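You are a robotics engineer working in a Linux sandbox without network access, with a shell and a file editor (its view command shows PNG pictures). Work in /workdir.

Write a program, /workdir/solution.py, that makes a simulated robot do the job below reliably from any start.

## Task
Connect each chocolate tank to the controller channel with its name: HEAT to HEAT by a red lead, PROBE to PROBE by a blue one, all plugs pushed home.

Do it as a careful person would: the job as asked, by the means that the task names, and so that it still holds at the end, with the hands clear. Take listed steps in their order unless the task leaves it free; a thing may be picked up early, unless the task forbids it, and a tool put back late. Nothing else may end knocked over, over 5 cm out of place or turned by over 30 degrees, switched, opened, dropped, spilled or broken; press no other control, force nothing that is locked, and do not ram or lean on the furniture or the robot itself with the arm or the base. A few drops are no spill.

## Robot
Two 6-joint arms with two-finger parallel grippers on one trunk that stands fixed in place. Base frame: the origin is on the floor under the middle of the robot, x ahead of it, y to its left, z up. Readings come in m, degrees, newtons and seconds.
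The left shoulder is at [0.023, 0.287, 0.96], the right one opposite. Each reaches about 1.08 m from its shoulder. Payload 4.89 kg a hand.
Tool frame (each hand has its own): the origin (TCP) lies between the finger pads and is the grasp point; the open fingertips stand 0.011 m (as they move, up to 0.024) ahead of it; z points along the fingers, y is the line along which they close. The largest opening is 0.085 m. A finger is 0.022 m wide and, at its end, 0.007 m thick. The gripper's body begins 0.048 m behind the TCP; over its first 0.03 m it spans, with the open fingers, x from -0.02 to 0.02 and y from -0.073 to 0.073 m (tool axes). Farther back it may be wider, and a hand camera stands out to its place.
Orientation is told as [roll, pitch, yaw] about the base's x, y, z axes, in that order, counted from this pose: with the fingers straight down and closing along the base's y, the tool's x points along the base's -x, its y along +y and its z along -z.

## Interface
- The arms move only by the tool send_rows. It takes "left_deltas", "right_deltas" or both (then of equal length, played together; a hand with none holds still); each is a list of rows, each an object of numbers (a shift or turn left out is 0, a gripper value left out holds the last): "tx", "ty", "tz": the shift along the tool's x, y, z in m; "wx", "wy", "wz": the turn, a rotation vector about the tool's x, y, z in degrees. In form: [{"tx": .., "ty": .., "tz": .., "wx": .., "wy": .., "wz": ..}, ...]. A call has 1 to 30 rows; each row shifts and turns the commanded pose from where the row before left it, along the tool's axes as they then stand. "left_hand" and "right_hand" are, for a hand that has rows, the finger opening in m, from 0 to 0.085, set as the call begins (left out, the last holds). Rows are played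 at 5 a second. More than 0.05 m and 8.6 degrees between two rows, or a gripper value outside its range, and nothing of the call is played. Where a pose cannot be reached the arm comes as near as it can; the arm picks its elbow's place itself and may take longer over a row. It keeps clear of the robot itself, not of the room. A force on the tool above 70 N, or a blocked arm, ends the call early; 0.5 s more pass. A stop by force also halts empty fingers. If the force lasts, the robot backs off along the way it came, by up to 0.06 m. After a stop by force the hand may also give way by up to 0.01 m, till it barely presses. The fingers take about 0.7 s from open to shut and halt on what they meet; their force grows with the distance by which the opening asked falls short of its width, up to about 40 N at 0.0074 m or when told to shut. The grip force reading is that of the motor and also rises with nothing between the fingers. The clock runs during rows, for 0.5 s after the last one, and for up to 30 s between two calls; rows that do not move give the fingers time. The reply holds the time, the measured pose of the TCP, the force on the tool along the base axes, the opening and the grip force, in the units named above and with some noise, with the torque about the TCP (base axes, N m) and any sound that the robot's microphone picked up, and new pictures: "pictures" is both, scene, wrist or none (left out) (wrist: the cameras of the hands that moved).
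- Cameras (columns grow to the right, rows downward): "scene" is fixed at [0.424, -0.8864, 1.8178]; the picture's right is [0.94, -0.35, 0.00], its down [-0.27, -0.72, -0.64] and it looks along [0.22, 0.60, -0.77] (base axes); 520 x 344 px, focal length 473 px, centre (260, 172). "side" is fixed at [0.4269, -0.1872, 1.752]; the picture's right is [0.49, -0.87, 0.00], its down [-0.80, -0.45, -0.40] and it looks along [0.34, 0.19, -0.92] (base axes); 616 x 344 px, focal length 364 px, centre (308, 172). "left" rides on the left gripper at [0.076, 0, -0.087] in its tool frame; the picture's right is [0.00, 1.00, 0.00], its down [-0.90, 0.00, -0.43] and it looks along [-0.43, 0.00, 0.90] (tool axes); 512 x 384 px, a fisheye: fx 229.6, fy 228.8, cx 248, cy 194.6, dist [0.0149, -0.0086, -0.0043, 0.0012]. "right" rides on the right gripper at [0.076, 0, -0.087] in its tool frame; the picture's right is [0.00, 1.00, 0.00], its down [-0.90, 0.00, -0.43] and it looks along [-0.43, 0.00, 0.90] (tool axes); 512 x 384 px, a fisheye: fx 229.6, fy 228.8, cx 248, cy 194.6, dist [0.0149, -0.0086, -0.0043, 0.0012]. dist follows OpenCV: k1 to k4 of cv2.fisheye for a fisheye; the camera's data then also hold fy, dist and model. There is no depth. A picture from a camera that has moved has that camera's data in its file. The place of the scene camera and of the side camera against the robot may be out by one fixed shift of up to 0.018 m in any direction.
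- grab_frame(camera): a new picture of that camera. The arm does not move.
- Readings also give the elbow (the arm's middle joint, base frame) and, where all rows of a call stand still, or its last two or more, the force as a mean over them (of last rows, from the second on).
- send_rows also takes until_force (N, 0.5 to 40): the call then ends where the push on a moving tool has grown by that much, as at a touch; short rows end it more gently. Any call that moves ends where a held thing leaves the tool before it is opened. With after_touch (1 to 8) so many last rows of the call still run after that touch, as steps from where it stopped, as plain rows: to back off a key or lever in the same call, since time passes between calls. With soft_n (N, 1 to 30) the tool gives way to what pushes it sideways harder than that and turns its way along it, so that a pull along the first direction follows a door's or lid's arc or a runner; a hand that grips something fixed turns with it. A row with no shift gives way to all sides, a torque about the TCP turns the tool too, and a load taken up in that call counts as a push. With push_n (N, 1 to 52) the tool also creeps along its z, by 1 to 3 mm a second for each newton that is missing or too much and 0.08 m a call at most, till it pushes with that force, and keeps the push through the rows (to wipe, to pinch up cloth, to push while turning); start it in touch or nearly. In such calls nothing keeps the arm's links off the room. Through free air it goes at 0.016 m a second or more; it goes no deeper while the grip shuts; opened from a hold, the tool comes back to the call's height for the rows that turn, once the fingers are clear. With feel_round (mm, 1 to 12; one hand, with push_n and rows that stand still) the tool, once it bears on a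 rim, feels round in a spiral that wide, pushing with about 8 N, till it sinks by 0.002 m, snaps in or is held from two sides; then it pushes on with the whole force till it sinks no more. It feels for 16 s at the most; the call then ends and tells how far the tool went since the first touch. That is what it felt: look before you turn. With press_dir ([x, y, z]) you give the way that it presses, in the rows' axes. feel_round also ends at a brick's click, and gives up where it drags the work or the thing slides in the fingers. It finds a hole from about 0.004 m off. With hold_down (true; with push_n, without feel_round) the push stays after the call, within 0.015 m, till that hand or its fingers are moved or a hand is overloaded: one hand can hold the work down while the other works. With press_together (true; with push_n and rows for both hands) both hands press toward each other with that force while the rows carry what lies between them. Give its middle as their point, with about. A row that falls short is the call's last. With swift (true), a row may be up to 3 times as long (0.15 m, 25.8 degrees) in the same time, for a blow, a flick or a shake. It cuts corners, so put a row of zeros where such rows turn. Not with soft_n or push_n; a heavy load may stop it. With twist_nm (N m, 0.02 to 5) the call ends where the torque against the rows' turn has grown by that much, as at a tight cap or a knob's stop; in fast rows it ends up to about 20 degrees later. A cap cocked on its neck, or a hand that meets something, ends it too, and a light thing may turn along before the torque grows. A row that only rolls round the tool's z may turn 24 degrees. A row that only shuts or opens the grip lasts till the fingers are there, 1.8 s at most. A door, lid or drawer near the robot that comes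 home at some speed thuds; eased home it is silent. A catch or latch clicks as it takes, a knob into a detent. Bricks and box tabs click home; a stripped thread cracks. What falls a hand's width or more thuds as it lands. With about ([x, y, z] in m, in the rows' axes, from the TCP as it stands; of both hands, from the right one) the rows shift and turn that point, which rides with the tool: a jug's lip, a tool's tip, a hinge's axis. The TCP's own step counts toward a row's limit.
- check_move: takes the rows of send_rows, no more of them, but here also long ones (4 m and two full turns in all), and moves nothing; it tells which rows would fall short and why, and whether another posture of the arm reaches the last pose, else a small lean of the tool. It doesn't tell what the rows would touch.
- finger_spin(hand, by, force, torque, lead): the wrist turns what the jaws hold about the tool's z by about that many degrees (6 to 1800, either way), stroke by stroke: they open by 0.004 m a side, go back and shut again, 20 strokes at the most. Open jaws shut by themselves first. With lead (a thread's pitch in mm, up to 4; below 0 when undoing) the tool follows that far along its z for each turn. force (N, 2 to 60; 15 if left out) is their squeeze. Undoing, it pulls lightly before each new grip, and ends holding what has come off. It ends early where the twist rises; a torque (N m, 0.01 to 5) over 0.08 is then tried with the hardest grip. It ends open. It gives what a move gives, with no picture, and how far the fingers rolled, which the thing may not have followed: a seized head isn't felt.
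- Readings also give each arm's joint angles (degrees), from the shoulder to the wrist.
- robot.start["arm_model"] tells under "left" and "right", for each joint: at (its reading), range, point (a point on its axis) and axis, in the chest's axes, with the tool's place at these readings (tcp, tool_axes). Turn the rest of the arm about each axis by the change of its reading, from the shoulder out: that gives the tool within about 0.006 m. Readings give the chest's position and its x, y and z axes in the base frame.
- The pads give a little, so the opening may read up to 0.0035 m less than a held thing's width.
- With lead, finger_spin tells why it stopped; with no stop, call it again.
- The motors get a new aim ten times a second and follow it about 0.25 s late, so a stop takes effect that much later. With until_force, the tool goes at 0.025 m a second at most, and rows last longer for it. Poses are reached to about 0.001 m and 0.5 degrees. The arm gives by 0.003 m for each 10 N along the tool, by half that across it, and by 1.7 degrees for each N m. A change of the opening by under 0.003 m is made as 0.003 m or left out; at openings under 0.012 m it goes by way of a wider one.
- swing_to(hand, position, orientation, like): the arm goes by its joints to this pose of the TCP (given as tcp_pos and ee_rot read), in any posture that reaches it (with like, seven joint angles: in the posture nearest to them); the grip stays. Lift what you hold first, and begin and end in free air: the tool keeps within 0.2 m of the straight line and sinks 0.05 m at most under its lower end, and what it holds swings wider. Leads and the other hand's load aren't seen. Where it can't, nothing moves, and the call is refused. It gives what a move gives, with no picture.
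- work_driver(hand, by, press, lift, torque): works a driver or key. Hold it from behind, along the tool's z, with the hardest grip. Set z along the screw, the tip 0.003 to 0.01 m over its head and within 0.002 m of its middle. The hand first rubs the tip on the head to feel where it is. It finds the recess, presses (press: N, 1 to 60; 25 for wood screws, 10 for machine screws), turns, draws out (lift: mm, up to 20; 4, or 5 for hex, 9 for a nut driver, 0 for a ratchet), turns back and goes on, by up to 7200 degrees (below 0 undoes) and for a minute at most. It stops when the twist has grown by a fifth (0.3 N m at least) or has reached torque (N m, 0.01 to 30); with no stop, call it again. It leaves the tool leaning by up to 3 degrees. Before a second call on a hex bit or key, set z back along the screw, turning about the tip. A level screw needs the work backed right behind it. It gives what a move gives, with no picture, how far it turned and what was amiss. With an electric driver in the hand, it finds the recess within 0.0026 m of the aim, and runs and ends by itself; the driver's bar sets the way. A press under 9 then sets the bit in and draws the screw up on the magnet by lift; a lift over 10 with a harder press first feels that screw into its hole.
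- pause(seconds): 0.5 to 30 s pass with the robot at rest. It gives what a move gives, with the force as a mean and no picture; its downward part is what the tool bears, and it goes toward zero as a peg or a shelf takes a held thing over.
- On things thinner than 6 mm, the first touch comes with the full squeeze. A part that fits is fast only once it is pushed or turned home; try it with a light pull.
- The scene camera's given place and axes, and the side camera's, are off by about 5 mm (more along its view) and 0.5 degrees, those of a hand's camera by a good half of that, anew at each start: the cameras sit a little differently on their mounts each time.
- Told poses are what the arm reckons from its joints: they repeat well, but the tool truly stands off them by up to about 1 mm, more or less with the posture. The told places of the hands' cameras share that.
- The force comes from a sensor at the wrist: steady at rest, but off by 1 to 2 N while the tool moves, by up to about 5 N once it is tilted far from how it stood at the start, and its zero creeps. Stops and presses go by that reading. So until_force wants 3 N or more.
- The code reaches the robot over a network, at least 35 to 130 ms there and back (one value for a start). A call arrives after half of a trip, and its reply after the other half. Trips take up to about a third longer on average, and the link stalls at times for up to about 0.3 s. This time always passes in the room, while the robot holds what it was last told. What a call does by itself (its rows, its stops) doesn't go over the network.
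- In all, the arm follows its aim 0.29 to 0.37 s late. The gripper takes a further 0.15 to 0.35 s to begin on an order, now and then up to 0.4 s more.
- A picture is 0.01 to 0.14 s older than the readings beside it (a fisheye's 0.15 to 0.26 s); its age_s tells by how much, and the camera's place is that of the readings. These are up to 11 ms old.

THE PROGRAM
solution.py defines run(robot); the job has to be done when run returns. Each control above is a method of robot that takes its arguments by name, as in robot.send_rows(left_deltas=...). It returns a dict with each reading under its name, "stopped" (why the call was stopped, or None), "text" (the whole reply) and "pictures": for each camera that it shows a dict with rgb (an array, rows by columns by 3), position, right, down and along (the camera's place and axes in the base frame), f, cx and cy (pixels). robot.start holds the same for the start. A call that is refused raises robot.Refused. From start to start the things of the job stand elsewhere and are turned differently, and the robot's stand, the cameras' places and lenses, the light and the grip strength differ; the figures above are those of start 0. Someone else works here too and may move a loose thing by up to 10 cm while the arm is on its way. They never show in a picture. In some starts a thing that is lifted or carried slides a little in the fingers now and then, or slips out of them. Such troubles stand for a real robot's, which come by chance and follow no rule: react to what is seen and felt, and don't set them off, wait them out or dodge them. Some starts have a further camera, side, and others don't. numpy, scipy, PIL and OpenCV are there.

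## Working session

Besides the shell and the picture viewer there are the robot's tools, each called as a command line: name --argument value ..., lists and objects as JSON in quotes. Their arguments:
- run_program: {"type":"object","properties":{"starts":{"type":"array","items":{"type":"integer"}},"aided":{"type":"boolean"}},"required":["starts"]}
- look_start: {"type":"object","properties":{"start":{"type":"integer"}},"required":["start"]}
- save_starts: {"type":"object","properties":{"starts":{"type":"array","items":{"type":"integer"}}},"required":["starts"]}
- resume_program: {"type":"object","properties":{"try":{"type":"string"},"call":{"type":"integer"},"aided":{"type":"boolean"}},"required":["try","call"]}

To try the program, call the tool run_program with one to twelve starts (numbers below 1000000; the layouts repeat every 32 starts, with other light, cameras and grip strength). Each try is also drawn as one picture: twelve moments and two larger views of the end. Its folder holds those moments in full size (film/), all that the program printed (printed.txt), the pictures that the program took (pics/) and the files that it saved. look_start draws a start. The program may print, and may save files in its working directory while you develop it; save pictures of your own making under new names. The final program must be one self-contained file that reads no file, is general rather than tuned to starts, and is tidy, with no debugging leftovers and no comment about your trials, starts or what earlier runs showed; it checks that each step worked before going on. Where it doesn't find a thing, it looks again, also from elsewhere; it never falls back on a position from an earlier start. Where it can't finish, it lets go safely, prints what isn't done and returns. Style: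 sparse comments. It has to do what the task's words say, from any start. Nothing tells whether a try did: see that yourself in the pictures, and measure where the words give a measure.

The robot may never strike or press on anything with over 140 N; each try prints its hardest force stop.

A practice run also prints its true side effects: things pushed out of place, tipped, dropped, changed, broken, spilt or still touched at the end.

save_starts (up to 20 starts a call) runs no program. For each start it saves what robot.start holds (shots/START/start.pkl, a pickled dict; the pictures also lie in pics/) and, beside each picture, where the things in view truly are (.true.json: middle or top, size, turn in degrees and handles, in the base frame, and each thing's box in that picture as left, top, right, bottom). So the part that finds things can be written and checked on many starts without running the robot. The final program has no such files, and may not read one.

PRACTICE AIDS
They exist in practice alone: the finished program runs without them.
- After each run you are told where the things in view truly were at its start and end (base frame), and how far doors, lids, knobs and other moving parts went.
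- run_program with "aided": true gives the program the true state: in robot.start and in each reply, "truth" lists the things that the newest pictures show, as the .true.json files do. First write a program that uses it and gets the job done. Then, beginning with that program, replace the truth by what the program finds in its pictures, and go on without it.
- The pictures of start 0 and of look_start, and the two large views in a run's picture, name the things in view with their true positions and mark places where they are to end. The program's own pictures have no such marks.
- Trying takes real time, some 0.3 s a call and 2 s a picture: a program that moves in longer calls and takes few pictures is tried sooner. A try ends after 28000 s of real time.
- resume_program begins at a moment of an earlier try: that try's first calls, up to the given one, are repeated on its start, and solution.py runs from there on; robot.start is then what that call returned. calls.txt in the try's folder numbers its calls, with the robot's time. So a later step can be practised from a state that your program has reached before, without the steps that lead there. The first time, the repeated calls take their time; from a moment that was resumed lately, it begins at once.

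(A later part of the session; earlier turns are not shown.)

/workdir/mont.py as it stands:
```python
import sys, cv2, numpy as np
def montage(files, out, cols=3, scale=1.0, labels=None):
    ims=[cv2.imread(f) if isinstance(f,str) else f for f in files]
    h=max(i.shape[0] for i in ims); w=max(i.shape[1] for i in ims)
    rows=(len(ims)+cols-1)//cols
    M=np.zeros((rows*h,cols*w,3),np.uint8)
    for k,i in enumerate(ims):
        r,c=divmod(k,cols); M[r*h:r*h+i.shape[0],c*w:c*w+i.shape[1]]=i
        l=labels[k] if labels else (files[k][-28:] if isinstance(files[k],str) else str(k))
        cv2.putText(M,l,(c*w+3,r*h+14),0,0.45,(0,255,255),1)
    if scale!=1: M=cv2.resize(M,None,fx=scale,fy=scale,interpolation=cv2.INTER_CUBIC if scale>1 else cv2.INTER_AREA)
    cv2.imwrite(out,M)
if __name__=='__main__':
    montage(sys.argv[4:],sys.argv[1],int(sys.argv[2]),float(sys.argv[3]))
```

run_program --starts '[1,2,3,4,6,8,9,12,17,18,26,30]'

```text
start 1: the program ran to its end; ended at 46 s after 44 calls; force stops 0; side effects: none; picture: runs/006_start1/film.png
truly, at the start (base frame, m): red lead middle [0.641, 0.257, 0.743]; red plug middle [0.766, 0.26, 0.747], turned -120.0 degrees; red plug middle [0.701, 0.147, 0.747], turned -120.0 degrees; blue lead middle [0.686, 0.064, 0.743]; blue plug middle [0.786, 0.142, 0.746], turned -83.0 degrees; blue plug middle [0.802, 0.013, 0.746], turned -83.0 degrees; red lead middle [0.679, -0.066, 0.743]; red plug middle [0.804, -0.056, 0.747], turned -117.0 degrees; red plug middle [0.745, -0.172, 0.747], turned -117.0 degrees; blue lead middle [0.67, -0.289, 0.743]; blue plug middle [0.796, -0.276, 0.746], turned -115.0 degrees; blue plug middle [0.741, -0.394, 0.746], turned -115.0 degrees
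truly, at the end (base frame, m): red lead middle [0.641, 0.257, 0.743]; red plug middle [0.766, 0.26, 0.747], turned -120.0 degrees; red plug middle [0.701, 0.147, 0.747], turned -120.0 degrees; blue lead middle [0.686, 0.064, 0.743]; blue plug middle [0.786, 0.142, 0.746], turned -83.0 degrees; blue plug middle [0.802, 0.013, 0.746], turned -83.0 degrees; red lead middle [0.679, -0.066, 0.743]; red plug middle [0.804, -0.056, 0.747], turned -117.0 degrees; red plug middle [0.745, -0.172, 0.747], turned -117.0 degrees; blue lead middle [0.67, -0.289, 0.743]; blue plug middle [0.796, -0.276, 0.746], turned -115.0 degrees; blue plug middle [0.741, -0.394, 0.746], turned -115.0 degrees
[('red', [0.864, 0.24, 0.777], 0.63), ('blue', [0.87, 0.171, 0.777], 0.6), ('red', [0.858, 0.042, 0.777], 0.7), ('blue', [0.858, -0.015, 0.777], 0.62), ('red', [0.858, -0.078, 0.777], 0.63), ('blue', [0.858, -0.135, 0.777], 0.52), ('red', [0.858, -0.285, 0.777], 0.34), ('blue', [0.858, -0.354, 0.777], 0.27)]
[0.763 0.11  0.856] None [ 0.  -0.2  0.7]
[0.79  0.151 0.872] None [-0.6 -0.4 -0.2]
[0.84  0.12  0.902] None [-0.1 -0.7  0.6]
[0.806 0.11  0.891] None [-0.4 -0.  -0.1]
[0.84  0.099 0.902] None [ 0.1 -0.6 -0.6]
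[0.79  0.068 0.872] None [-0.  -0.1  0.2]
[('blue', [0.855, -0.357, 0.777], 0.68), ('red', [0.855, -0.288, 0.777], 0.75), ('blue', [0.858, -0.135, 0.777], 0.71), ('red', [0.858, -0.078, 0.777], 0.81), ('blue', [0.858, -0.015, 0.777], 0.76), ('red', [0.858, 0.042, 0.777], 0.62), ('blue', [0.873, 0.174, 0.777], 0.49), ('red', [0.864, 0.24, 0.777], 0.37)]
[ 0.757 -0.214  0.856] None [0.3 0.8 0. ]
[ 0.784 -0.173  0.872] None [0.3 0.  0.1]
[ 0.834 -0.204  0.902] None [0.  0.6 0.6]
[ 0.8   -0.214  0.891] None [-0.1  0.1 -0.2]
[ 0.834 -0.225  0.902] None [-0.5  0.6 -0. ]
[ 0.784 -0.256  0.872] None [0.3 0.3 0.4]

start 2: the program ran to its end; ended at 52 s after 44 calls; force stops 0; side effects: none; picture: runs/006_start2/film.png
truly, at the start (base frame, m): red lead middle [0.638, 0.199, 0.743]; red plug middle [0.733, 0.281, 0.747], turned -80.0 degrees; red plug middle [0.754, 0.153, 0.747], turned -80.0 degrees; blue lead middle [0.676, 0.019, 0.743]; blue plug middle [0.79, 0.075, 0.746], turned -95.0 degrees; blue plug middle [0.78, -0.055, 0.746], turned -95.0 degrees; red lead middle [0.68, -0.178, 0.743]; red plug middle [0.783, -0.106, 0.747], turned -86.0 degrees; red plug middle [0.791, -0.236, 0.747], turned -86.0 degrees; blue lead middle [0.587, -0.234, 0.74]; blue plug middle [0.693, -0.165, 0.747], turned -87.0 degrees; blue plug middle [0.699, -0.295, 0.746], turned -87.0 degrees
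truly, at the end (base frame, m): red lead middle [0.638, 0.199, 0.743]; red plug middle [0.733, 0.281, 0.747], turned -80.0 degrees; red plug middle [0.754, 0.153, 0.747], turned -80.0 degrees; blue lead middle [0.676, 0.019, 0.743]; blue plug middle [0.79, 0.075, 0.746], turned -95.0 degrees; blue plug middle [0.78, -0.055, 0.746], turned -95.0 degrees; red lead middle [0.68, -0.178, 0.743]; red plug middle [0.783, -0.106, 0.747], turned -86.0 degrees; red plug middle [0.791, -0.236, 0.747], turned -86.0 degrees; blue lead middle [0.587, -0.234, 0.74]; blue plug middle [0.693, -0.165, 0.747], turned -87.0 degrees; blue plug middle [0.699, -0.295, 0.746], turned -87.0 degrees
[('red', [0.873, 0.246, 0.777], 0.71), ('blue', [0.879, 0.177, 0.777], 0.68), ('red', [0.861, 0.036, 0.777], 0.73), ('blue', [0.864, -0.021, 0.777], 0.66), ('red', [0.87, -0.087, 0.777], 0.68), ('blue', [0.873, -0.141, 0.777], 0.53), ('red', [0.864, -0.297, 0.777], 0.33)]
[0.77  0.11  0.856] None [-0.1  0.3  0. ]
[0.797 0.151 0.872] None [-0.5  0.1  0.2]
[0.847 0.12  0.902] None [-0.7  0.1 -0.3]
[0.813 0.11  0.891] None [-0.5  1.   0.1]
[0.847 0.099 0.902] None [-0.3  0.2  0.1]
[0.797 0.068 0.872] None [-0.1 -0.1  0.5]
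[('blue', [0.858, -0.357, 0.777], 0.54), ('red', [0.852, -0.288, 0.777], 0.7), ('blue', [0.864, -0.141, 0.777], 0.71), ('red', [0.861, -0.084, 0.777], 0.78), ('blue', [0.858, -0.021, 0.777], 0.67), ('red', [0.855, 0.036, 0.777], 0.68), ('blue', [0.873, 0.174, 0.777], 0.47), ('red', [0.87, 0.243, 0.777], 0.45)]
[ 0.76  -0.217  0.856] None [ 1.1  0.5 -0.5]
[ 0.786 -0.176  0.872] None [0.1 0.6 0.3]
[ 0.836 -0.207  0.902] None [-0.   0.8 -0.5]
[ 0.802 -0.217  0.891] None [ 0.1  0.5 -0.4]
[ 0.836 -0.228  0.902] None [-0.   0.8 -0.1]
[ 0.786 -0.259  0.872] None [0.2 0.3 0.2]

start 3: the program ran to its end; ended at 50 s after 44 calls; force stops 0; side effects: none; picture: runs/006_start3/film.png
truly, at the start (base frame, m): red lead middle [0.679, 0.295, 0.743]; red plug middle [0.8, 0.329, 0.747], turned -105.0 degrees; red plug middle [0.766, 0.204, 0.747], turned -105.0 degrees; blue lead middle [0.706, 0.003, 0.743]; blue plug middle [0.788, 0.1, 0.746], turned -74.0 degrees; blue plug middle [0.833, -0.036, 0.746], turned -75.0 degrees; red lead middle [0.66, 0.032, 0.745]; red plug middle [0.788, 0.034, 0.747], turned -116.0 degrees; red plug middle [0.722, -0.072, 0.748], turned -118.0 degrees; blue lead middle [0.694, -0.203, 0.743]; blue plug middle [0.816, -0.168, 0.746], turned -105.0 degrees; blue plug middle [0.783, -0.294, 0.746], turned -105.0 degrees
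truly, at the end (base frame, m): red lead middle [0.679, 0.295, 0.743]; red plug middle [0.8, 0.329, 0.747], turned -105.0 degrees; red plug middle [0.766, 0.204, 0.747], turned -105.0 degrees; blue lead middle [0.706, 0.003, 0.743]; blue plug middle [0.788, 0.1, 0.746], turned -74.0 degrees; blue plug middle [0.833, -0.036, 0.746], turned -75.0 degrees; red lead middle [0.66, 0.032, 0.745]; red plug middle [0.788, 0.034, 0.747], turned -116.0 degrees; red plug middle [0.722, -0.072, 0.748], turned -118.0 degrees; blue lead middle [0.694, -0.203, 0.743]; blue plug middle [0.816, -0.168, 0.746], turned -105.0 degrees; blue plug middle [0.783, -0.294, 0.746], turned -105.0 degrees
[('red', [0.861, 0.21, 0.777], 0.75), ('blue', [0.87, 0.141, 0.777], 0.7), ('red', [0.876, 0.036, 0.777], 0.77), ('blue', [0.879, -0.021, 0.777], 0.82), ('red', [0.879, -0.084, 0.777], 0.73), ('blue', [0.879, -0.141, 0.777], 0.7), ('red', [0.87, -0.249, 0.777], 0.56), ('blue', [0.867, -0.318, 0.777], 0.45)]
[0.772 0.092 0.856] None [-0.8  0.4 -0.2]
[0.799 0.133 0.872] None [-0.5 -0.4  0.3]
[0.849 0.102 0.902] None [-0.8 -0.7 -0.3]
[0.815 0.092 0.891] None [-1.1 -0.   0.4]
[0.849 0.081 0.902] None [-0.4 -0.2 -0.6]
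[0.799 0.05  0.872] None [ 0.2 -0.   0.3]
[('blue', [0.861, -0.309, 0.777], 0.69), ('red', [0.864, -0.24, 0.777], 0.78), ('blue', [0.876, -0.138, 0.777], 0.7), ('red', [0.876, -0.081, 0.777], 0.76), ('blue', [0.876, -0.018, 0.777], 0.66), ('red', [0.876, 0.036, 0.777], 0.68), ('blue', [0.873, 0.144, 0.777], 0.52), ('red', [0.864, 0.213, 0.777], 0.48)]
[ 0.77  -0.192  0.856] None [-0.2 -0.1 -0.1]
[ 0.797 -0.15   0.872] None [-0.6 -0.5  0. ]
[ 0.847 -0.181  0.902] None [-0.6  0.2 -0.3]
[ 0.813 -0.192  0.891] None [-0.6 -0.1 -0.3]
[ 0.847 -0.203  0.902] None [-0.1  0.2  0.1]
[ 0.797 -0.234  0.872] None [-0.3 -0.6  0.2]

start 4: the program ran to its end; ended at 49 s after 44 calls; force stops 0; side effects: none; picture: runs/006_start4/film.png
truly, at the start (base frame, m): red lead middle [0.639, 0.209, 0.744]; red plug middle [0.703, 0.32, 0.747], turned -61.0 degrees; red plug middle [0.758, 0.206, 0.748], turned -57.0 degrees; blue lead middle [0.684, 0.085, 0.745]; blue plug middle [0.786, 0.153, 0.746], turned -89.0 degrees; blue plug middle [0.799, 0.027, 0.746], turned -86.0 degrees; red lead middle [0.673, -0.071, 0.743]; red plug middle [0.781, -0.007, 0.747], turned -91.0 degrees; red plug middle [0.779, -0.137, 0.747], turned -91.0 degrees; blue lead middle [0.637, -0.303, 0.743]; blue plug middle [0.75, -0.245, 0.746], turned -93.0 degrees; blue plug middle [0.742, -0.374, 0.746], turned -93.0 degrees
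truly, at the end (base frame, m): red lead middle [0.639, 0.209, 0.744]; red plug middle [0.703, 0.32, 0.747], turned -61.0 degrees; red plug middle [0.758, 0.206, 0.748], turned -57.0 degrees; blue lead middle [0.684, 0.085, 0.745]; blue plug middle [0.786, 0.153, 0.746], turned -89.0 degrees; blue plug middle [0.799, 0.027, 0.746], turned -86.0 degrees; red lead middle [0.673, -0.071, 0.743]; red plug middle [0.781, -0.007, 0.747], turned -91.0 degrees; red plug middle [0.779, -0.137, 0.747], turned -91.0 degrees; blue lead middle [0.637, -0.303, 0.743]; blue plug middle [0.75, -0.245, 0.746], turned -93.0 degrees; blue plug middle [0.742, -0.374, 0.746], turned -93.0 degrees
[('red', [0.882, 0.291, 0.777], 0.57), ('blue', [0.879, 0.222, 0.777], 0.55), ('red', [0.855, 0.075, 0.777], 0.66), ('blue', [0.852, 0.021, 0.777], 0.63), ('red', [0.852, -0.042, 0.777], 0.64), ('blue', [0.852, -0.096, 0.777], 0.54), ('red', [0.87, -0.237, 0.777], 0.39), ('blue', [0.873, -0.303, 0.777], 0.27)]
[0.768 0.152 0.856] None [-0.7  0.2  0.8]
[0.794 0.194 0.872] None [-0.4  0.3  0.4]
[0.844 0.163 0.902] None [0.  0.3 0.5]
[0.811 0.152 0.891] None [-0.9  0.2  0.6]
[0.844 0.142 0.902] None [-0.6  0.5  0.3]
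[0.794 0.11  0.872] None [-0.5  0.2  0.6]
[('blue', [0.87, -0.3, 0.777], 0.57), ('red', [0.864, -0.231, 0.777], 0.69), ('blue', [0.849, -0.09, 0.777], 0.62), ('red', [0.846, -0.036, 0.777], 0.65), ('blue', [0.846, 0.027, 0.777], 0.53), ('red', [0.846, 0.084, 0.777], 0.54), ('blue', [0.87, 0.234, 0.777], 0.27)]
[ 0.758 -0.164  0.856] None [0.2 0.8 0.5]
[ 0.785 -0.122  0.872] None [-0.3  0.5  0.3]
[ 0.835 -0.154  0.902] None [-0.1  0.1 -0.1]
[ 0.801 -0.164  0.891] None [-0.1  0.1 -0.3]
[ 0.835 -0.175  0.902] None [-0.2  0.5  0.2]
[ 0.785 -0.206  0.872] None [ 0.3  0.8 -0.4]

start 6: the program ran to its end; ended at 47 s after 44 calls; force stops 0; side effects: none; picture: runs/006_start6/film.png
truly, at the start (base frame, m): red lead middle [0.688, 0.292, 0.743]; red plug middle [0.811, 0.315, 0.747], turned -111.0 degrees; red plug middle [0.765, 0.193, 0.747], turned -111.0 degrees; blue lead middle [0.684, -0.096, 0.744]; blue plug middle [0.759, 0.016, 0.746], turned -64.0 degrees; blue plug middle [0.804, -0.111, 0.746], turned -61.0 degrees; red lead middle [0.674, -0.113, 0.743]; red plug middle [0.789, -0.066, 0.747], turned -100.0 degrees; red plug middle [0.77, -0.195, 0.747], turned -100.0 degrees; blue lead middle [0.66, -0.295, 0.743]; blue plug middle [0.788, -0.297, 0.746], turned -121.0 degrees; blue plug middle [0.72, -0.408, 0.746], turned -121.0 degrees
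truly, at the end (base frame, m): red lead middle [0.688, 0.292, 0.743]; red plug middle [0.811, 0.315, 0.747], turned -111.0 degrees; red plug middle [0.765, 0.193, 0.747], turned -111.0 degrees; blue lead middle [0.684, -0.096, 0.744]; blue plug middle [0.759, 0.016, 0.746], turned -64.0 degrees; blue plug middle [0.804, -0.111, 0.746], turned -61.0 degrees; red lead middle [0.674, -0.113, 0.743]; red plug middle [0.789, -0.066, 0.747], turned -100.0 degrees; red plug middle [0.77, -0.195, 0.747], turned -100.0 degrees; blue lead middle [0.66, -0.295, 0.743]; blue plug middle [0.788, -0.297, 0.746], turned -121.0 degrees; blue plug middle [0.72, -0.408, 0.746], turned -121.0 degrees
[('red', [0.867, 0.243, 0.777], 0.63), ('blue', [0.858, 0.174, 0.777], 0.59), ('red', [0.879, 0.036, 0.777], 0.75), ('blue', [0.879, -0.018, 0.777], 0.66), ('red', [0.879, -0.081, 0.777], 0.66), ('blue', [0.879, -0.138, 0.777], 0.53), ('red', [0.87, -0.276, 0.777], 0.33)]
[0.772 0.109 0.856] None [ 1.   0.1 -0.1]
[0.798 0.151 0.872] None [ 0.4  0.1 -0.1]
[0.848 0.119 0.902] None [ 0.2  0.1 -0.6]
[0.814 0.109 0.891] None [ 0.2 -0.1  0.2]
[0.848 0.098 0.902] None [-0.1  0.2  0.1]
[0.798 0.067 0.872] None [ 0.9 -0.5  0.2]
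[('blue', [0.873, -0.342, 0.777], 0.57), ('red', [0.867, -0.273, 0.777], 0.7), ('blue', [0.876, -0.135, 0.777], 0.66), ('red', [0.876, -0.081, 0.777], 0.72), ('blue', [0.876, -0.018, 0.777], 0.6), ('red', [0.876, 0.039, 0.777], 0.63), ('blue', [0.855, 0.174, 0.777], 0.27), ('red', [0.864, 0.246, 0.777], 0.27)]
[ 0.774 -0.208  0.856] None [-0.4  0.7  0.1]
[ 0.8   -0.166  0.872] None [-0.6  0.6  0.1]
[ 0.85  -0.197  0.902] None [-0.9  0.7 -0.2]
[ 0.817 -0.208  0.891] None [-0.5  0.3 -0.3]
[ 0.85  -0.218  0.902] None [-0.6  0.3  0.6]
[ 0.8   -0.25   0.872] None [-0.6  0.5  0.3]

start 8: the program ran to its end; ended at 47 s after 44 calls; force stops 0; side effects: none; picture: runs/006_start8/film.png
truly, at the start (base frame, m): red lead middle [0.616, 0.241, 0.743]; red plug middle [0.715, 0.318, 0.747], turned -83.0 degrees; red plug middle [0.731, 0.189, 0.748], turned -83.0 degrees; blue lead middle [0.704, 0.14, 0.743]; blue plug middle [0.812, 0.206, 0.746], turned -89.0 degrees; blue plug middle [0.814, 0.076, 0.746], turned -89.0 degrees; red lead middle [0.694, -0.093, 0.743]; red plug middle [0.796, -0.02, 0.747], turned -86.0 degrees; red plug middle [0.806, -0.15, 0.747], turned -86.0 degrees; blue lead middle [0.696, -0.3, 0.743]; blue plug middle [0.822, -0.283, 0.746], turned -113.0 degrees; blue plug middle [0.772, -0.403, 0.746], turned -113.0 degrees
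truly, at the end (base frame, m): red lead middle [0.616, 0.241, 0.743]; red plug middle [0.715, 0.318, 0.747], turned -83.0 degrees; red plug middle [0.731, 0.189, 0.748], turned -83.0 degrees; blue lead middle [0.704, 0.14, 0.743]; blue plug middle [0.812, 0.206, 0.746], turned -89.0 degrees; blue plug middle [0.814, 0.076, 0.746], turned -89.0 degrees; red lead middle [0.694, -0.093, 0.743]; red plug middle [0.796, -0.02, 0.747], turned -86.0 degrees; red plug middle [0.806, -0.15, 0.747], turned -86.0 degrees; blue lead middle [0.696, -0.3, 0.743]; blue plug middle [0.822, -0.283, 0.746], turned -113.0 degrees; blue plug middle [0.772, -0.403, 0.746], turned -113.0 degrees
[('red', [0.879, 0.288, 0.777], 0.6), ('blue', [0.879, 0.219, 0.777], 0.58), ('red', [0.864, 0.093, 0.777], 0.71), ('blue', [0.867, 0.039, 0.777], 0.64), ('red', [0.87, -0.027, 0.777], 0.68), ('blue', [0.873, -0.081, 0.777], 0.55), ('red', [0.879, -0.231, 0.777], 0.47), ('blue', [0.879, -0.303, 0.777], 0.33)]
[0.773 0.16  0.856] None [0.5 0.  0.4]
[0.8   0.202 0.872] None [-0.1  0.6  0.6]
[0.85  0.17  0.902] None [-0.4  0.6  0.3]
[0.816 0.16  0.891] None [ 0.5  0.6 -0.2]
[0.85  0.149 0.902] None [-0.1 -0.4 -0. ]
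[0.8   0.118 0.872] None [ 0.1  0.5 -0.4]
[('blue', [0.879, -0.3, 0.777], 0.64), ('red', [0.879, -0.231, 0.777], 0.73), ('blue', [0.873, -0.078, 0.777], 0.67), ('red', [0.87, -0.021, 0.777], 0.69), ('blue', [0.87, 0.045, 0.777], 0.64), ('red', [0.864, 0.099, 0.777], 0.54), ('blue', [0.879, 0.225, 0.777], 0.35), ('red', [0.876, 0.294, 0.777], 0.29)]
[ 0.776 -0.157  0.856] None [ 0.3 -0.   0.3]
[ 0.803 -0.116  0.872] None [ 0.  -0.9  0.3]
[ 0.853 -0.147  0.902] None [0.2 0.  0.3]
[ 0.819 -0.157  0.891] None [-0.3 -0.5  0.5]
[ 0.853 -0.168  0.902] None [ 0.3 -0.4 -0. ]
[ 0.803 -0.199  0.872] None [-0.1 -0.4  0.8]

start 9: the program ran to its end; ended at 49 s after 44 calls; force stops 0; side effects: none; picture: runs/006_start9/film.png
truly, at the start (base frame, m): red lead middle [0.708, 0.121, 0.743]; red plug middle [0.799, 0.207, 0.747], turned -78.0 degrees; red plug middle [0.826, 0.08, 0.747], turned -78.0 degrees; blue lead middle [0.699, -0.078, 0.743]; blue plug middle [0.789, 0.012, 0.746], turned -76.0 degrees; blue plug middle [0.821, -0.114, 0.746], turned -76.0 degrees; red lead middle [0.672, -0.169, 0.744]; red plug middle [0.734, -0.06, 0.747], turned -61.0 degrees; red plug middle [0.797, -0.174, 0.747], turned -61.0 degrees; blue lead middle [0.683, -0.364, 0.743]; blue plug middle [0.797, -0.309, 0.746], turned -95.0 degrees; blue plug middle [0.786, -0.439, 0.746], turned -95.0 degrees; milk chocolate tank middle [1.035, -0.322, 0.803], turned -95.0 degrees
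truly, at the end (base frame, m): red lead middle [0.708, 0.121, 0.743]; red plug middle [0.799, 0.207, 0.747], turned -78.0 degrees; red plug middle [0.826, 0.08, 0.747], turned -78.0 degrees; blue lead middle [0.699, -0.078, 0.743]; blue plug middle [0.789, 0.012, 0.746], turned -76.0 degrees; blue plug middle [0.821, -0.114, 0.746], turned -76.0 degrees; red lead middle [0.672, -0.169, 0.744]; red plug middle [0.734, -0.06, 0.747], turned -61.0 degrees; red plug middle [0.797, -0.174, 0.747], turned -61.0 degrees; blue lead middle [0.683, -0.364, 0.743]; blue plug middle [0.797, -0.309, 0.746], turned -95.0 degrees; blue plug middle [0.786, -0.439, 0.746], turned -95.0 degrees
[('red', [0.873, 0.24, 0.777], 0.67), ('blue', [0.873, 0.171, 0.777], 0.61), ('red', [0.879, 0.039, 0.777], 0.73), ('blue', [0.882, -0.018, 0.777], 0.65), ('red', [0.882, -0.081, 0.777], 0.68), ('blue', [0.882, -0.138, 0.777], 0.56), ('red', [0.864, -0.27, 0.777], 0.45), ('blue', [0.861, -0.342, 0.777], 0.36)]
[0.778 0.108 0.856] None [-0.3  0.4 -0.3]
[0.804 0.15  0.872] None [0.  0.4 0.4]
[0.854 0.119 0.902] None [-0.3  0.1 -0.2]
[0.82  0.108 0.891] None [-0.5  0.5  0.3]
[0.854 0.097 0.902] None [ 0.1  0.2 -0.7]
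[0.804 0.066 0.872] None [0.4 0.7 0.4]
[('blue', [0.858, -0.342, 0.777], 0.63), ('red', [0.864, -0.273, 0.777], 0.73), ('blue', [0.879, -0.138, 0.777], 0.67), ('red', [0.879, -0.084, 0.777], 0.71), ('blue', [0.879, -0.021, 0.777], 0.6), ('red', [0.879, 0.036, 0.777], 0.64), ('blue', [0.873, 0.165, 0.777], 0.37), ('red', [0.873, 0.231, 0.777], 0.32)]
[ 0.771 -0.209  0.856] None [0.3 0.2 0.6]
[ 0.797 -0.167  0.872] None [-0.   0.5  0.3]
[ 0.847 -0.199  0.902] None [ 0.5  0.5 -0. ]
[ 0.814 -0.209  0.891] None [-0.1  0.3  0.6]
[ 0.847 -0.22   0.902] None [-0.3  0.1 -0. ]
[ 0.797 -0.251  0.872] None [-0.2  0.6  0. ]

start 12: the program ran to its end; ended at 48 s after 44 calls; force stops 0; side effects: none; picture: runs/006_start12/film.png
truly, at the start (base frame, m): red lead middle [0.691, 0.34, 0.743]; red plug middle [0.814, 0.363, 0.747], turned -111.0 degrees; red plug middle [0.768, 0.241, 0.747], turned -111.0 degrees; blue lead middle [0.7, -0.054, 0.743]; blue plug middle [0.809, 0.011, 0.746], turned -90.0 degrees; blue plug middle [0.81, -0.119, 0.746], turned -90.0 degrees; red lead middle [0.68, -0.125, 0.744]; red plug middle [0.791, -0.076, 0.747], turned -100.0 degrees; red plug middle [0.782, -0.207, 0.747], turned -98.0 degrees; blue lead middle [0.661, -0.357, 0.743]; blue plug middle [0.741, -0.257, 0.746], turned -69.0 degrees; blue plug middle [0.787, -0.379, 0.746], turned -69.0 degrees
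truly, at the end (base frame, m): red lead middle [0.691, 0.34, 0.743]; red plug middle [0.814, 0.363, 0.747], turned -111.0 degrees; red plug middle [0.768, 0.241, 0.747], turned -111.0 degrees; blue lead middle [0.7, -0.054, 0.743]; blue plug middle [0.809, 0.011, 0.746], turned -90.0 degrees; blue plug middle [0.81, -0.119, 0.746], turned -90.0 degrees; red lead middle [0.68, -0.125, 0.744]; red plug middle [0.791, -0.076, 0.747], turned -100.0 degrees; red plug middle [0.782, -0.207, 0.747], turned -98.0 degrees; blue lead middle [0.661, -0.357, 0.743]; blue plug middle [0.741, -0.257, 0.746], turned -69.0 degrees; blue plug middle [0.787, -0.379, 0.746], turned -69.0 degrees
[('red', [0.858, 0.258, 0.777], 0.59), ('blue', [0.87, 0.189, 0.777], 0.55), ('red', [0.867, 0.036, 0.777], 0.66), ('blue', [0.864, -0.021, 0.777], 0.6), ('red', [0.855, -0.084, 0.777], 0.59), ('blue', [0.852, -0.144, 0.777], 0.49), ('red', [0.873, -0.288, 0.777], 0.32)]
[0.766 0.116 0.856] None [ 0.5  0.1 -0.3]
[0.792 0.157 0.872] None [0.2 0.  0.1]
[0.842 0.126 0.902] None [-0.   0.   0.4]
[0.808 0.116 0.891] None [-0.1  0.2 -0.1]
[0.842 0.105 0.902] None [-0.7 -0.4  0.2]
[0.792 0.074 0.872] None [ 0.1 -0.4 -0.3]
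[('blue', [0.876, -0.351, 0.777], 0.58), ('red', [0.876, -0.282, 0.777], 0.7), ('blue', [0.855, -0.138, 0.777], 0.77), ('red', [0.858, -0.084, 0.777], 0.67), ('blue', [0.867, -0.018, 0.777], 0.55), ('red', [0.873, 0.036, 0.777], 0.52), ('blue', [0.873, 0.189, 0.777], 0.45), ('red', [0.861, 0.255, 0.777], 0.26)]
[ 0.767 -0.214  0.856] None [-0.9  0.6  0. ]
[ 0.794 -0.172  0.872] None [-1.1  0.1  0.3]
[ 0.844 -0.203  0.902] None [-0.7  0.5  0.4]
[ 0.81  -0.214  0.891] None [-0.9  0.  -0.2]
[ 0.844 -0.224  0.902] None [-1.3  0.1 -0.2]
[ 0.794 -0.256  0.872] None [-0.5  0.2  0.1]

start 17: the program ran to its end; ended at 49 s after 44 calls; force stops 0; side effects: none; picture: runs/006_start17/film.png
truly, at the start (base frame, m): red lead middle [0.622, 0.274, 0.743]; red plug middle [0.725, 0.344, 0.747], turned -87.0 degrees; red plug middle [0.732, 0.215, 0.747], turned -87.0 degrees; blue lead middle [0.691, 0.142, 0.743]; blue plug middle [0.804, 0.215, 0.746], turned -94.0 degrees; blue plug middle [0.795, 0.086, 0.746], turned -94.0 degrees; red lead middle [0.654, -0.062, 0.743]; red plug middle [0.778, -0.043, 0.747], turned -112.0 degrees; red plug middle [0.729, -0.163, 0.747], turned -112.0 degrees; blue lead middle [0.696, -0.288, 0.743]; blue plug middle [0.803, -0.22, 0.746], turned -88.0 degrees; blue plug middle [0.808, -0.35, 0.746], turned -88.0 degrees
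truly, at the end (base frame, m): red lead middle [0.622, 0.274, 0.743]; red plug middle [0.725, 0.344, 0.747], turned -87.0 degrees; red plug middle [0.732, 0.215, 0.747], turned -87.0 degrees; blue lead middle [0.691, 0.142, 0.743]; blue plug middle [0.804, 0.215, 0.746], turned -94.0 degrees; blue plug middle [0.795, 0.086, 0.746], turned -94.0 degrees; red lead middle [0.654, -0.062, 0.743]; red plug middle [0.778, -0.043, 0.747], turned -112.0 degrees; red plug middle [0.729, -0.163, 0.747], turned -112.0 degrees; blue lead middle [0.696, -0.288, 0.743]; blue plug middle [0.803, -0.22, 0.746], turned -88.0 degrees; blue plug middle [0.808, -0.35, 0.746], turned -88.0 degrees
[('red', [0.858, 0.285, 0.777], 0.65), ('blue', [0.87, 0.216, 0.777], 0.72), ('red', [0.849, 0.084, 0.777], 0.75), ('blue', [0.852, 0.03, 0.777], 0.71), ('red', [0.855, -0.033, 0.777], 0.7), ('blue', [0.861, -0.09, 0.777], 0.62), ('red', [0.867, -0.21, 0.777], 0.52), ('blue', [0.87, -0.282, 0.777], 0.47)]
[0.758 0.154 0.856] None [-0.3  0.2  0.2]
[0.785 0.196 0.872] None [-1.1  0.5  0. ]
[0.835 0.164 0.902] None [-0.7 -0.2  0.3]
[0.801 0.154 0.891] None [-0.3  0.3  0.3]
[0.835 0.143 0.902] None [-0.7  0.6 -0.4]
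[0.785 0.112 0.872] None [-0.5  0.7  0.3]
[('blue', [0.87, -0.279, 0.777], 0.62), ('red', [0.87, -0.21, 0.777], 0.74), ('blue', [0.861, -0.087, 0.777], 0.65), ('red', [0.858, -0.033, 0.777], 0.65), ('blue', [0.855, 0.033, 0.777], 0.57), ('red', [0.852, 0.09, 0.777], 0.5), ('blue', [0.87, 0.219, 0.777], 0.38)]
[ 0.766 -0.152  0.856] None [0.4 0.4 1.1]
[ 0.792 -0.11   0.872] None [0.1 1.  0.7]
[ 0.842 -0.142  0.902] None [-0.2  0.7  0.3]
[ 0.808 -0.152  0.891] None [0.1 0.7 0.3]
[ 0.842 -0.163  0.902] None [-0.2  0.7  0.7]
[ 0.792 -0.194  0.872] None [0.2 0.5 1.1]

start 18: the program ran to its end; ended at 46 s after 44 calls; force stops 0; side effects: none; picture: runs/006_start18/film.png
truly, at the start (base frame, m): red lead middle [0.66, 0.253, 0.743]; red plug middle [0.777, 0.298, 0.747], turned -100.0 degrees; red plug middle [0.755, 0.17, 0.747], turned -100.0 degrees; blue lead middle [0.659, -0.097, 0.744]; blue plug middle [0.756, -0.013, 0.746], turned -80.0 degrees; blue plug middle [0.779, -0.141, 0.746], turned -80.0 degrees; red lead middle [0.667, -0.165, 0.743]; red plug middle [0.761, -0.082, 0.747], turned -80.0 degrees; red plug middle [0.784, -0.21, 0.747], turned -80.0 degrees; blue lead middle [0.698, -0.391, 0.743]; blue plug middle [0.814, -0.338, 0.746], turned -96.0 degrees; blue plug middle [0.8, -0.467, 0.746], turned -96.0 degrees
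truly, at the end (base frame, m): red lead middle [0.66, 0.253, 0.743]; red plug middle [0.777, 0.298, 0.747], turned -100.0 degrees; red plug middle [0.755, 0.17, 0.747], turned -100.0 degrees; blue lead middle [0.659, -0.097, 0.744]; blue plug middle [0.756, -0.013, 0.746], turned -80.0 degrees; blue plug middle [0.779, -0.141, 0.746], turned -80.0 degrees; red lead middle [0.667, -0.165, 0.743]; red plug middle [0.761, -0.082, 0.747], turned -80.0 degrees; red plug middle [0.784, -0.21, 0.747], turned -80.0 degrees; blue lead middle [0.698, -0.391, 0.743]; blue plug middle [0.814, -0.338, 0.746], turned -96.0 degrees; blue plug middle [0.8, -0.467, 0.746], turned -96.0 degrees
[('red', [0.864, 0.231, 0.777], 0.69), ('blue', [0.87, 0.162, 0.777], 0.69), ('red', [0.867, 0.036, 0.777], 0.72), ('blue', [0.87, -0.021, 0.777], 0.69), ('red', [0.87, -0.084, 0.777], 0.68), ('blue', [0.873, -0.138, 0.777], 0.58), ('red', [0.87, -0.264, 0.777], 0.46), ('blue', [0.867, -0.333, 0.777], 0.43)]
[0.769 0.102 0.856] None [-0.1 -0.   0.5]
[0.795 0.144 0.872] None [-0.2 -0.1  0.3]
[0.845 0.113 0.902] None [-0.3  0.3  0.3]
[0.811 0.102 0.891] None [-0.6  0.3  0. ]
[0.845 0.091 0.902] None [-0.1  0.3  0.2]
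[0.795 0.06  0.872] None [-0.3  0.4  0.4]
[('blue', [0.867, -0.345, 0.777], 0.56), ('red', [0.873, -0.273, 0.777], 0.61), ('blue', [0.876, -0.144, 0.777], 0.6), ('red', [0.876, -0.087, 0.777], 0.6), ('blue', [0.876, -0.021, 0.777], 0.54), ('red', [0.873, 0.036, 0.777], 0.47), ('blue', [0.879, 0.171, 0.777], 0.37)]
[ 0.774 -0.212  0.856] None [0.1 0.  0.6]
[ 0.8   -0.17   0.872] None [-0.4  0.5  0.6]
[ 0.85  -0.202  0.902] None [-0.3  1.   0.1]
[ 0.817 -0.212  0.891] None [0.2 0.2 0.3]
[ 0.85  -0.223  0.902] None [0.3 0.5 1.3]
[ 0.8   -0.254  0.872] None [-0.3  0.7  0.8]

start 26: the program ran to its end; ended at 48 s after 44 calls; force stops 0; side effects: none; picture: runs/006_start26/film.png
truly, at the start (base frame, m): red lead middle [0.657, 0.108, 0.742]; red plug middle [0.753, 0.189, 0.747], turned -82.0 degrees; red plug middle [0.772, 0.06, 0.747], turned -81.0 degrees; blue lead middle [0.723, -0.006, 0.743]; blue plug middle [0.848, 0.04, 0.746], turned -105.0 degrees; blue plug middle [0.814, -0.085, 0.746], turned -105.0 degrees; red lead middle [0.729, -0.261, 0.743]; red plug middle [0.836, -0.194, 0.747], turned -89.0 degrees; red plug middle [0.837, -0.324, 0.747], turned -89.0 degrees; blue lead middle [0.723, -0.405, 0.743]; blue plug middle [0.845, -0.368, 0.746], turned -104.0 degrees; blue plug middle [0.814, -0.494, 0.746], turned -104.0 degrees
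truly, at the end (base frame, m): red lead middle [0.657, 0.108, 0.742]; red plug middle [0.753, 0.189, 0.747], turned -82.0 degrees; red plug middle [0.772, 0.06, 0.747], turned -81.0 degrees; blue lead middle [0.723, -0.006, 0.743]; blue plug middle [0.848, 0.04, 0.746], turned -105.0 degrees; blue plug middle [0.814, -0.085, 0.746], turned -105.0 degrees; red lead middle [0.729, -0.261, 0.743]; red plug middle [0.836, -0.194, 0.747], turned -89.0 degrees; red plug middle [0.837, -0.324, 0.747], turned -89.0 degrees; blue lead middle [0.723, -0.405, 0.743]; blue plug middle [0.845, -0.368, 0.746], turned -104.0 degrees; blue plug middle [0.814, -0.494, 0.746], turned -104.0 degrees
[('red', [0.903, 0.135, 0.777], 0.75), ('blue', [0.909, 0.066, 0.777], 0.64), ('red', [0.909, -0.054, 0.777], 0.71), ('blue', [0.912, -0.111, 0.777], 0.61), ('red', [0.909, -0.171, 0.777], 0.62), ('blue', [0.909, -0.225, 0.777], 0.52), ('red', [0.9, -0.345, 0.777], 0.38), ('blue', [0.903, -0.414, 0.777], 0.27)]
[0.809 0.009 0.856] None [ 0.4 -0.   0.2]
[0.836 0.051 0.872] None [-0.4  0.4  0.5]
[0.886 0.02  0.902] None [-3.2  1.6 -1.6]
[0.852 0.009 0.891] None [-3.4  1.9 -2.3]
[ 0.886 -0.002  0.902] None [-6.7  3.3 -2.3]
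[ 0.836 -0.033  0.872] None [-6.8  5.1 -4.4]
[('blue', [0.9, -0.423, 0.777], 0.42), ('red', [0.897, -0.354, 0.777], 0.55), ('blue', [0.906, -0.234, 0.777], 0.56), ('red', [0.909, -0.18, 0.777], 0.6), ('blue', [0.909, -0.114, 0.777], 0.54), ('red', [0.909, -0.06, 0.777], 0.6), ('blue', [0.906, 0.063, 0.777], 0.46), ('red', [0.9, 0.132, 0.777], 0.4)]
[ 0.804 -0.298  0.856] None [ 0.3 -0.2 -0.3]
[ 0.83  -0.256  0.872] None [0.1 0.1 0.3]
[ 0.88  -0.287  0.902] None [-0.1  0.4  0.2]
[ 0.847 -0.298  0.891] None [-0.1  0.1  0. ]
[ 0.88  -0.308  0.902] None [0.3 0.7 0.2]
[ 0.83  -0.34   0.872] None [0.4 0.  0.2]

start 30: the program ran to its end; ended at 49 s after 44 calls; force stops 0; side effects: none; picture: runs/006_start30/film.png
truly, at the start (base frame, m): red lead middle [0.68, 0.347, 0.743]; red plug middle [0.802, 0.376, 0.747], turned -108.0 degrees; red plug middle [0.763, 0.252, 0.747], turned -108.0 degrees; blue lead middle [0.659, 0.115, 0.743]; blue plug middle [0.757, 0.196, 0.746], turned -81.0 degrees; blue plug middle [0.777, 0.067, 0.746], turned -81.0 degrees; red lead middle [0.688, -0.058, 0.743]; red plug middle [0.797, 0.004, 0.747], turned -92.0 degrees; red plug middle [0.793, -0.126, 0.747], turned -92.0 degrees; blue lead middle [0.677, -0.244, 0.743]; blue plug middle [0.804, -0.237, 0.746], turned -118.0 degrees; blue plug middle [0.744, -0.353, 0.746], turned -118.0 degrees; milk chocolate tank middle [1.028, -0.263, 0.803], turned -88.0 degrees
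truly, at the end (base frame, m): red lead middle [0.68, 0.347, 0.743]; red plug middle [0.802, 0.376, 0.747], turned -108.0 degrees; red plug middle [0.763, 0.252, 0.747], turned -108.0 degrees; blue lead middle [0.659, 0.115, 0.743]; blue plug middle [0.757, 0.196, 0.746], turned -81.0 degrees; blue plug middle [0.777, 0.067, 0.746], turned -81.0 degrees; red lead middle [0.688, -0.058, 0.743]; red plug middle [0.797, 0.004, 0.747], turned -92.0 degrees; red plug middle [0.793, -0.126, 0.747], turned -92.0 degrees; blue lead middle [0.677, -0.244, 0.743]; blue plug middle [0.804, -0.237, 0.746], turned -118.0 degrees; blue plug middle [0.744, -0.353, 0.746], turned -118.0 degrees
[('red', [0.867, 0.27, 0.777], 0.72), ('blue', [0.87, 0.198, 0.777], 0.66), ('red', [0.864, 0.081, 0.777], 0.77), ('blue', [0.861, 0.024, 0.777], 0.71), ('red', [0.858, -0.042, 0.777], 0.74), ('blue', [0.855, -0.099, 0.777], 0.65), ('red', [0.858, -0.243, 0.777], 0.47), ('blue', [0.858, -0.312, 0.777], 0.33)]
[0.766 0.143 0.856] None [-0.5  0.5 -0.2]
[0.793 0.185 0.872] None [-0.1 -0.   0.1]
[0.843 0.154 0.902] None [-0.2 -0.4  0.5]
[0.809 0.143 0.891] None [-0.2  0.2  0.2]
[0.843 0.133 0.902] None [-0.3 -0.3  0.2]
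[0.793 0.101 0.872] None [-0.1 -0.1  0.3]
[('blue', [0.858, -0.303, 0.777], 0.64), ('red', [0.855, -0.234, 0.777], 0.85), ('blue', [0.852, -0.093, 0.777], 0.67), ('red', [0.855, -0.036, 0.777], 0.71), ('blue', [0.855, 0.027, 0.777], 0.57), ('red', [0.858, 0.084, 0.777], 0.56), ('blue', [0.864, 0.195, 0.777], 0.41), ('red', [0.858, 0.264, 0.777], 0.43)]
[ 0.756 -0.166  0.856] None [-0.3  0.1 -0.4]
[ 0.782 -0.125  0.872] None [0.2 0.1 0.1]
[ 0.832 -0.156  0.902] None [-0.3  0.4  0.5]
[ 0.799 -0.166  0.891] None [-0.2 -0.3 -0.1]
[ 0.832 -0.177  0.902] None [-1.1  1.  -0.4]
[ 0.782 -0.208  0.872] None [-0.3 -0.   0.3]
```

```bash
cd /workdir; ls runs; cat runs/*_start1/printed.txt; python3 mont.py tmp/a.png 4 0.9 $(ls runs/*_start1/pics/*_left.png | tail -n +2)
```

```text
003_start0
004_start0
005_start0
006_start1
006_start12
006_start17
006_start18
006_start2
006_start26
006_start3
006_start30
006_start4
006_start6
006_start8
006_start9
[('red', [0.864, 0.24, 0.777], 0.63), ('blue', [0.87, 0.171, 0.777], 0.6), ('red', [0.858, 0.042, 0.777], 0.7), ('blue', [0.858, -0.015, 0.777], 0.62), ('red', [0.858, -0.078, 0.777], 0.63), ('blue', [0.858, -0.135, 0.777], 0.52), ('red', [0.858, -0.285, 0.777], 0.34), ('blue', [0.858, -0.354, 0.777], 0.27)]
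[0.763 0.11  0.856] None [ 0.  -0.2  0.7]
[0.79  0.151 0.872] None [-0.6 -0.4 -0.2]
[0.84  0.12  0.902] None [-0.1 -0.7  0.6]
[0.806 0.11  0.891] None [-0.4 -0.  -0.1]
[0.84  0.099 0.902] None [ 0.1 -0.6 -0.6]
[0.79  0.068 0.872] None [-0.  -0.1  0.2]
[('blue', [0.855, -0.357, 0.777], 0.68), ('red', [0.855, -0.288, 0.777], 0.75), ('blue', [0.858, -0.135, 0.777], 0.71), ('red', [0.858, -0.078, 0.777], 0.81), ('blue', [0.858, -0.015, 0.777], 0.76), ('red', [0.858, 0.042, 0.777], 0.62), ('blue', [0.873, 0.174, 0.777], 0.49), ('red', [0.864, 0.24, 0.777], 0.37)]
[ 0.757 -0.214  0.856] None [0.3 0.8 0. ]
[ 0.784 -0.173  0.872] None [0.3 0.  0.1]
[ 0.834 -0.204  0.902] None [0.  0.6 0.6]
[ 0.8   -0.214  0.891] None [-0.1  0.1 -0.2]
[ 0.834 -0.225  0.902] None [-0.5  0.6 -0. ]
[ 0.784 -0.256  0.872] None [0.3 0.3 0.4]
```

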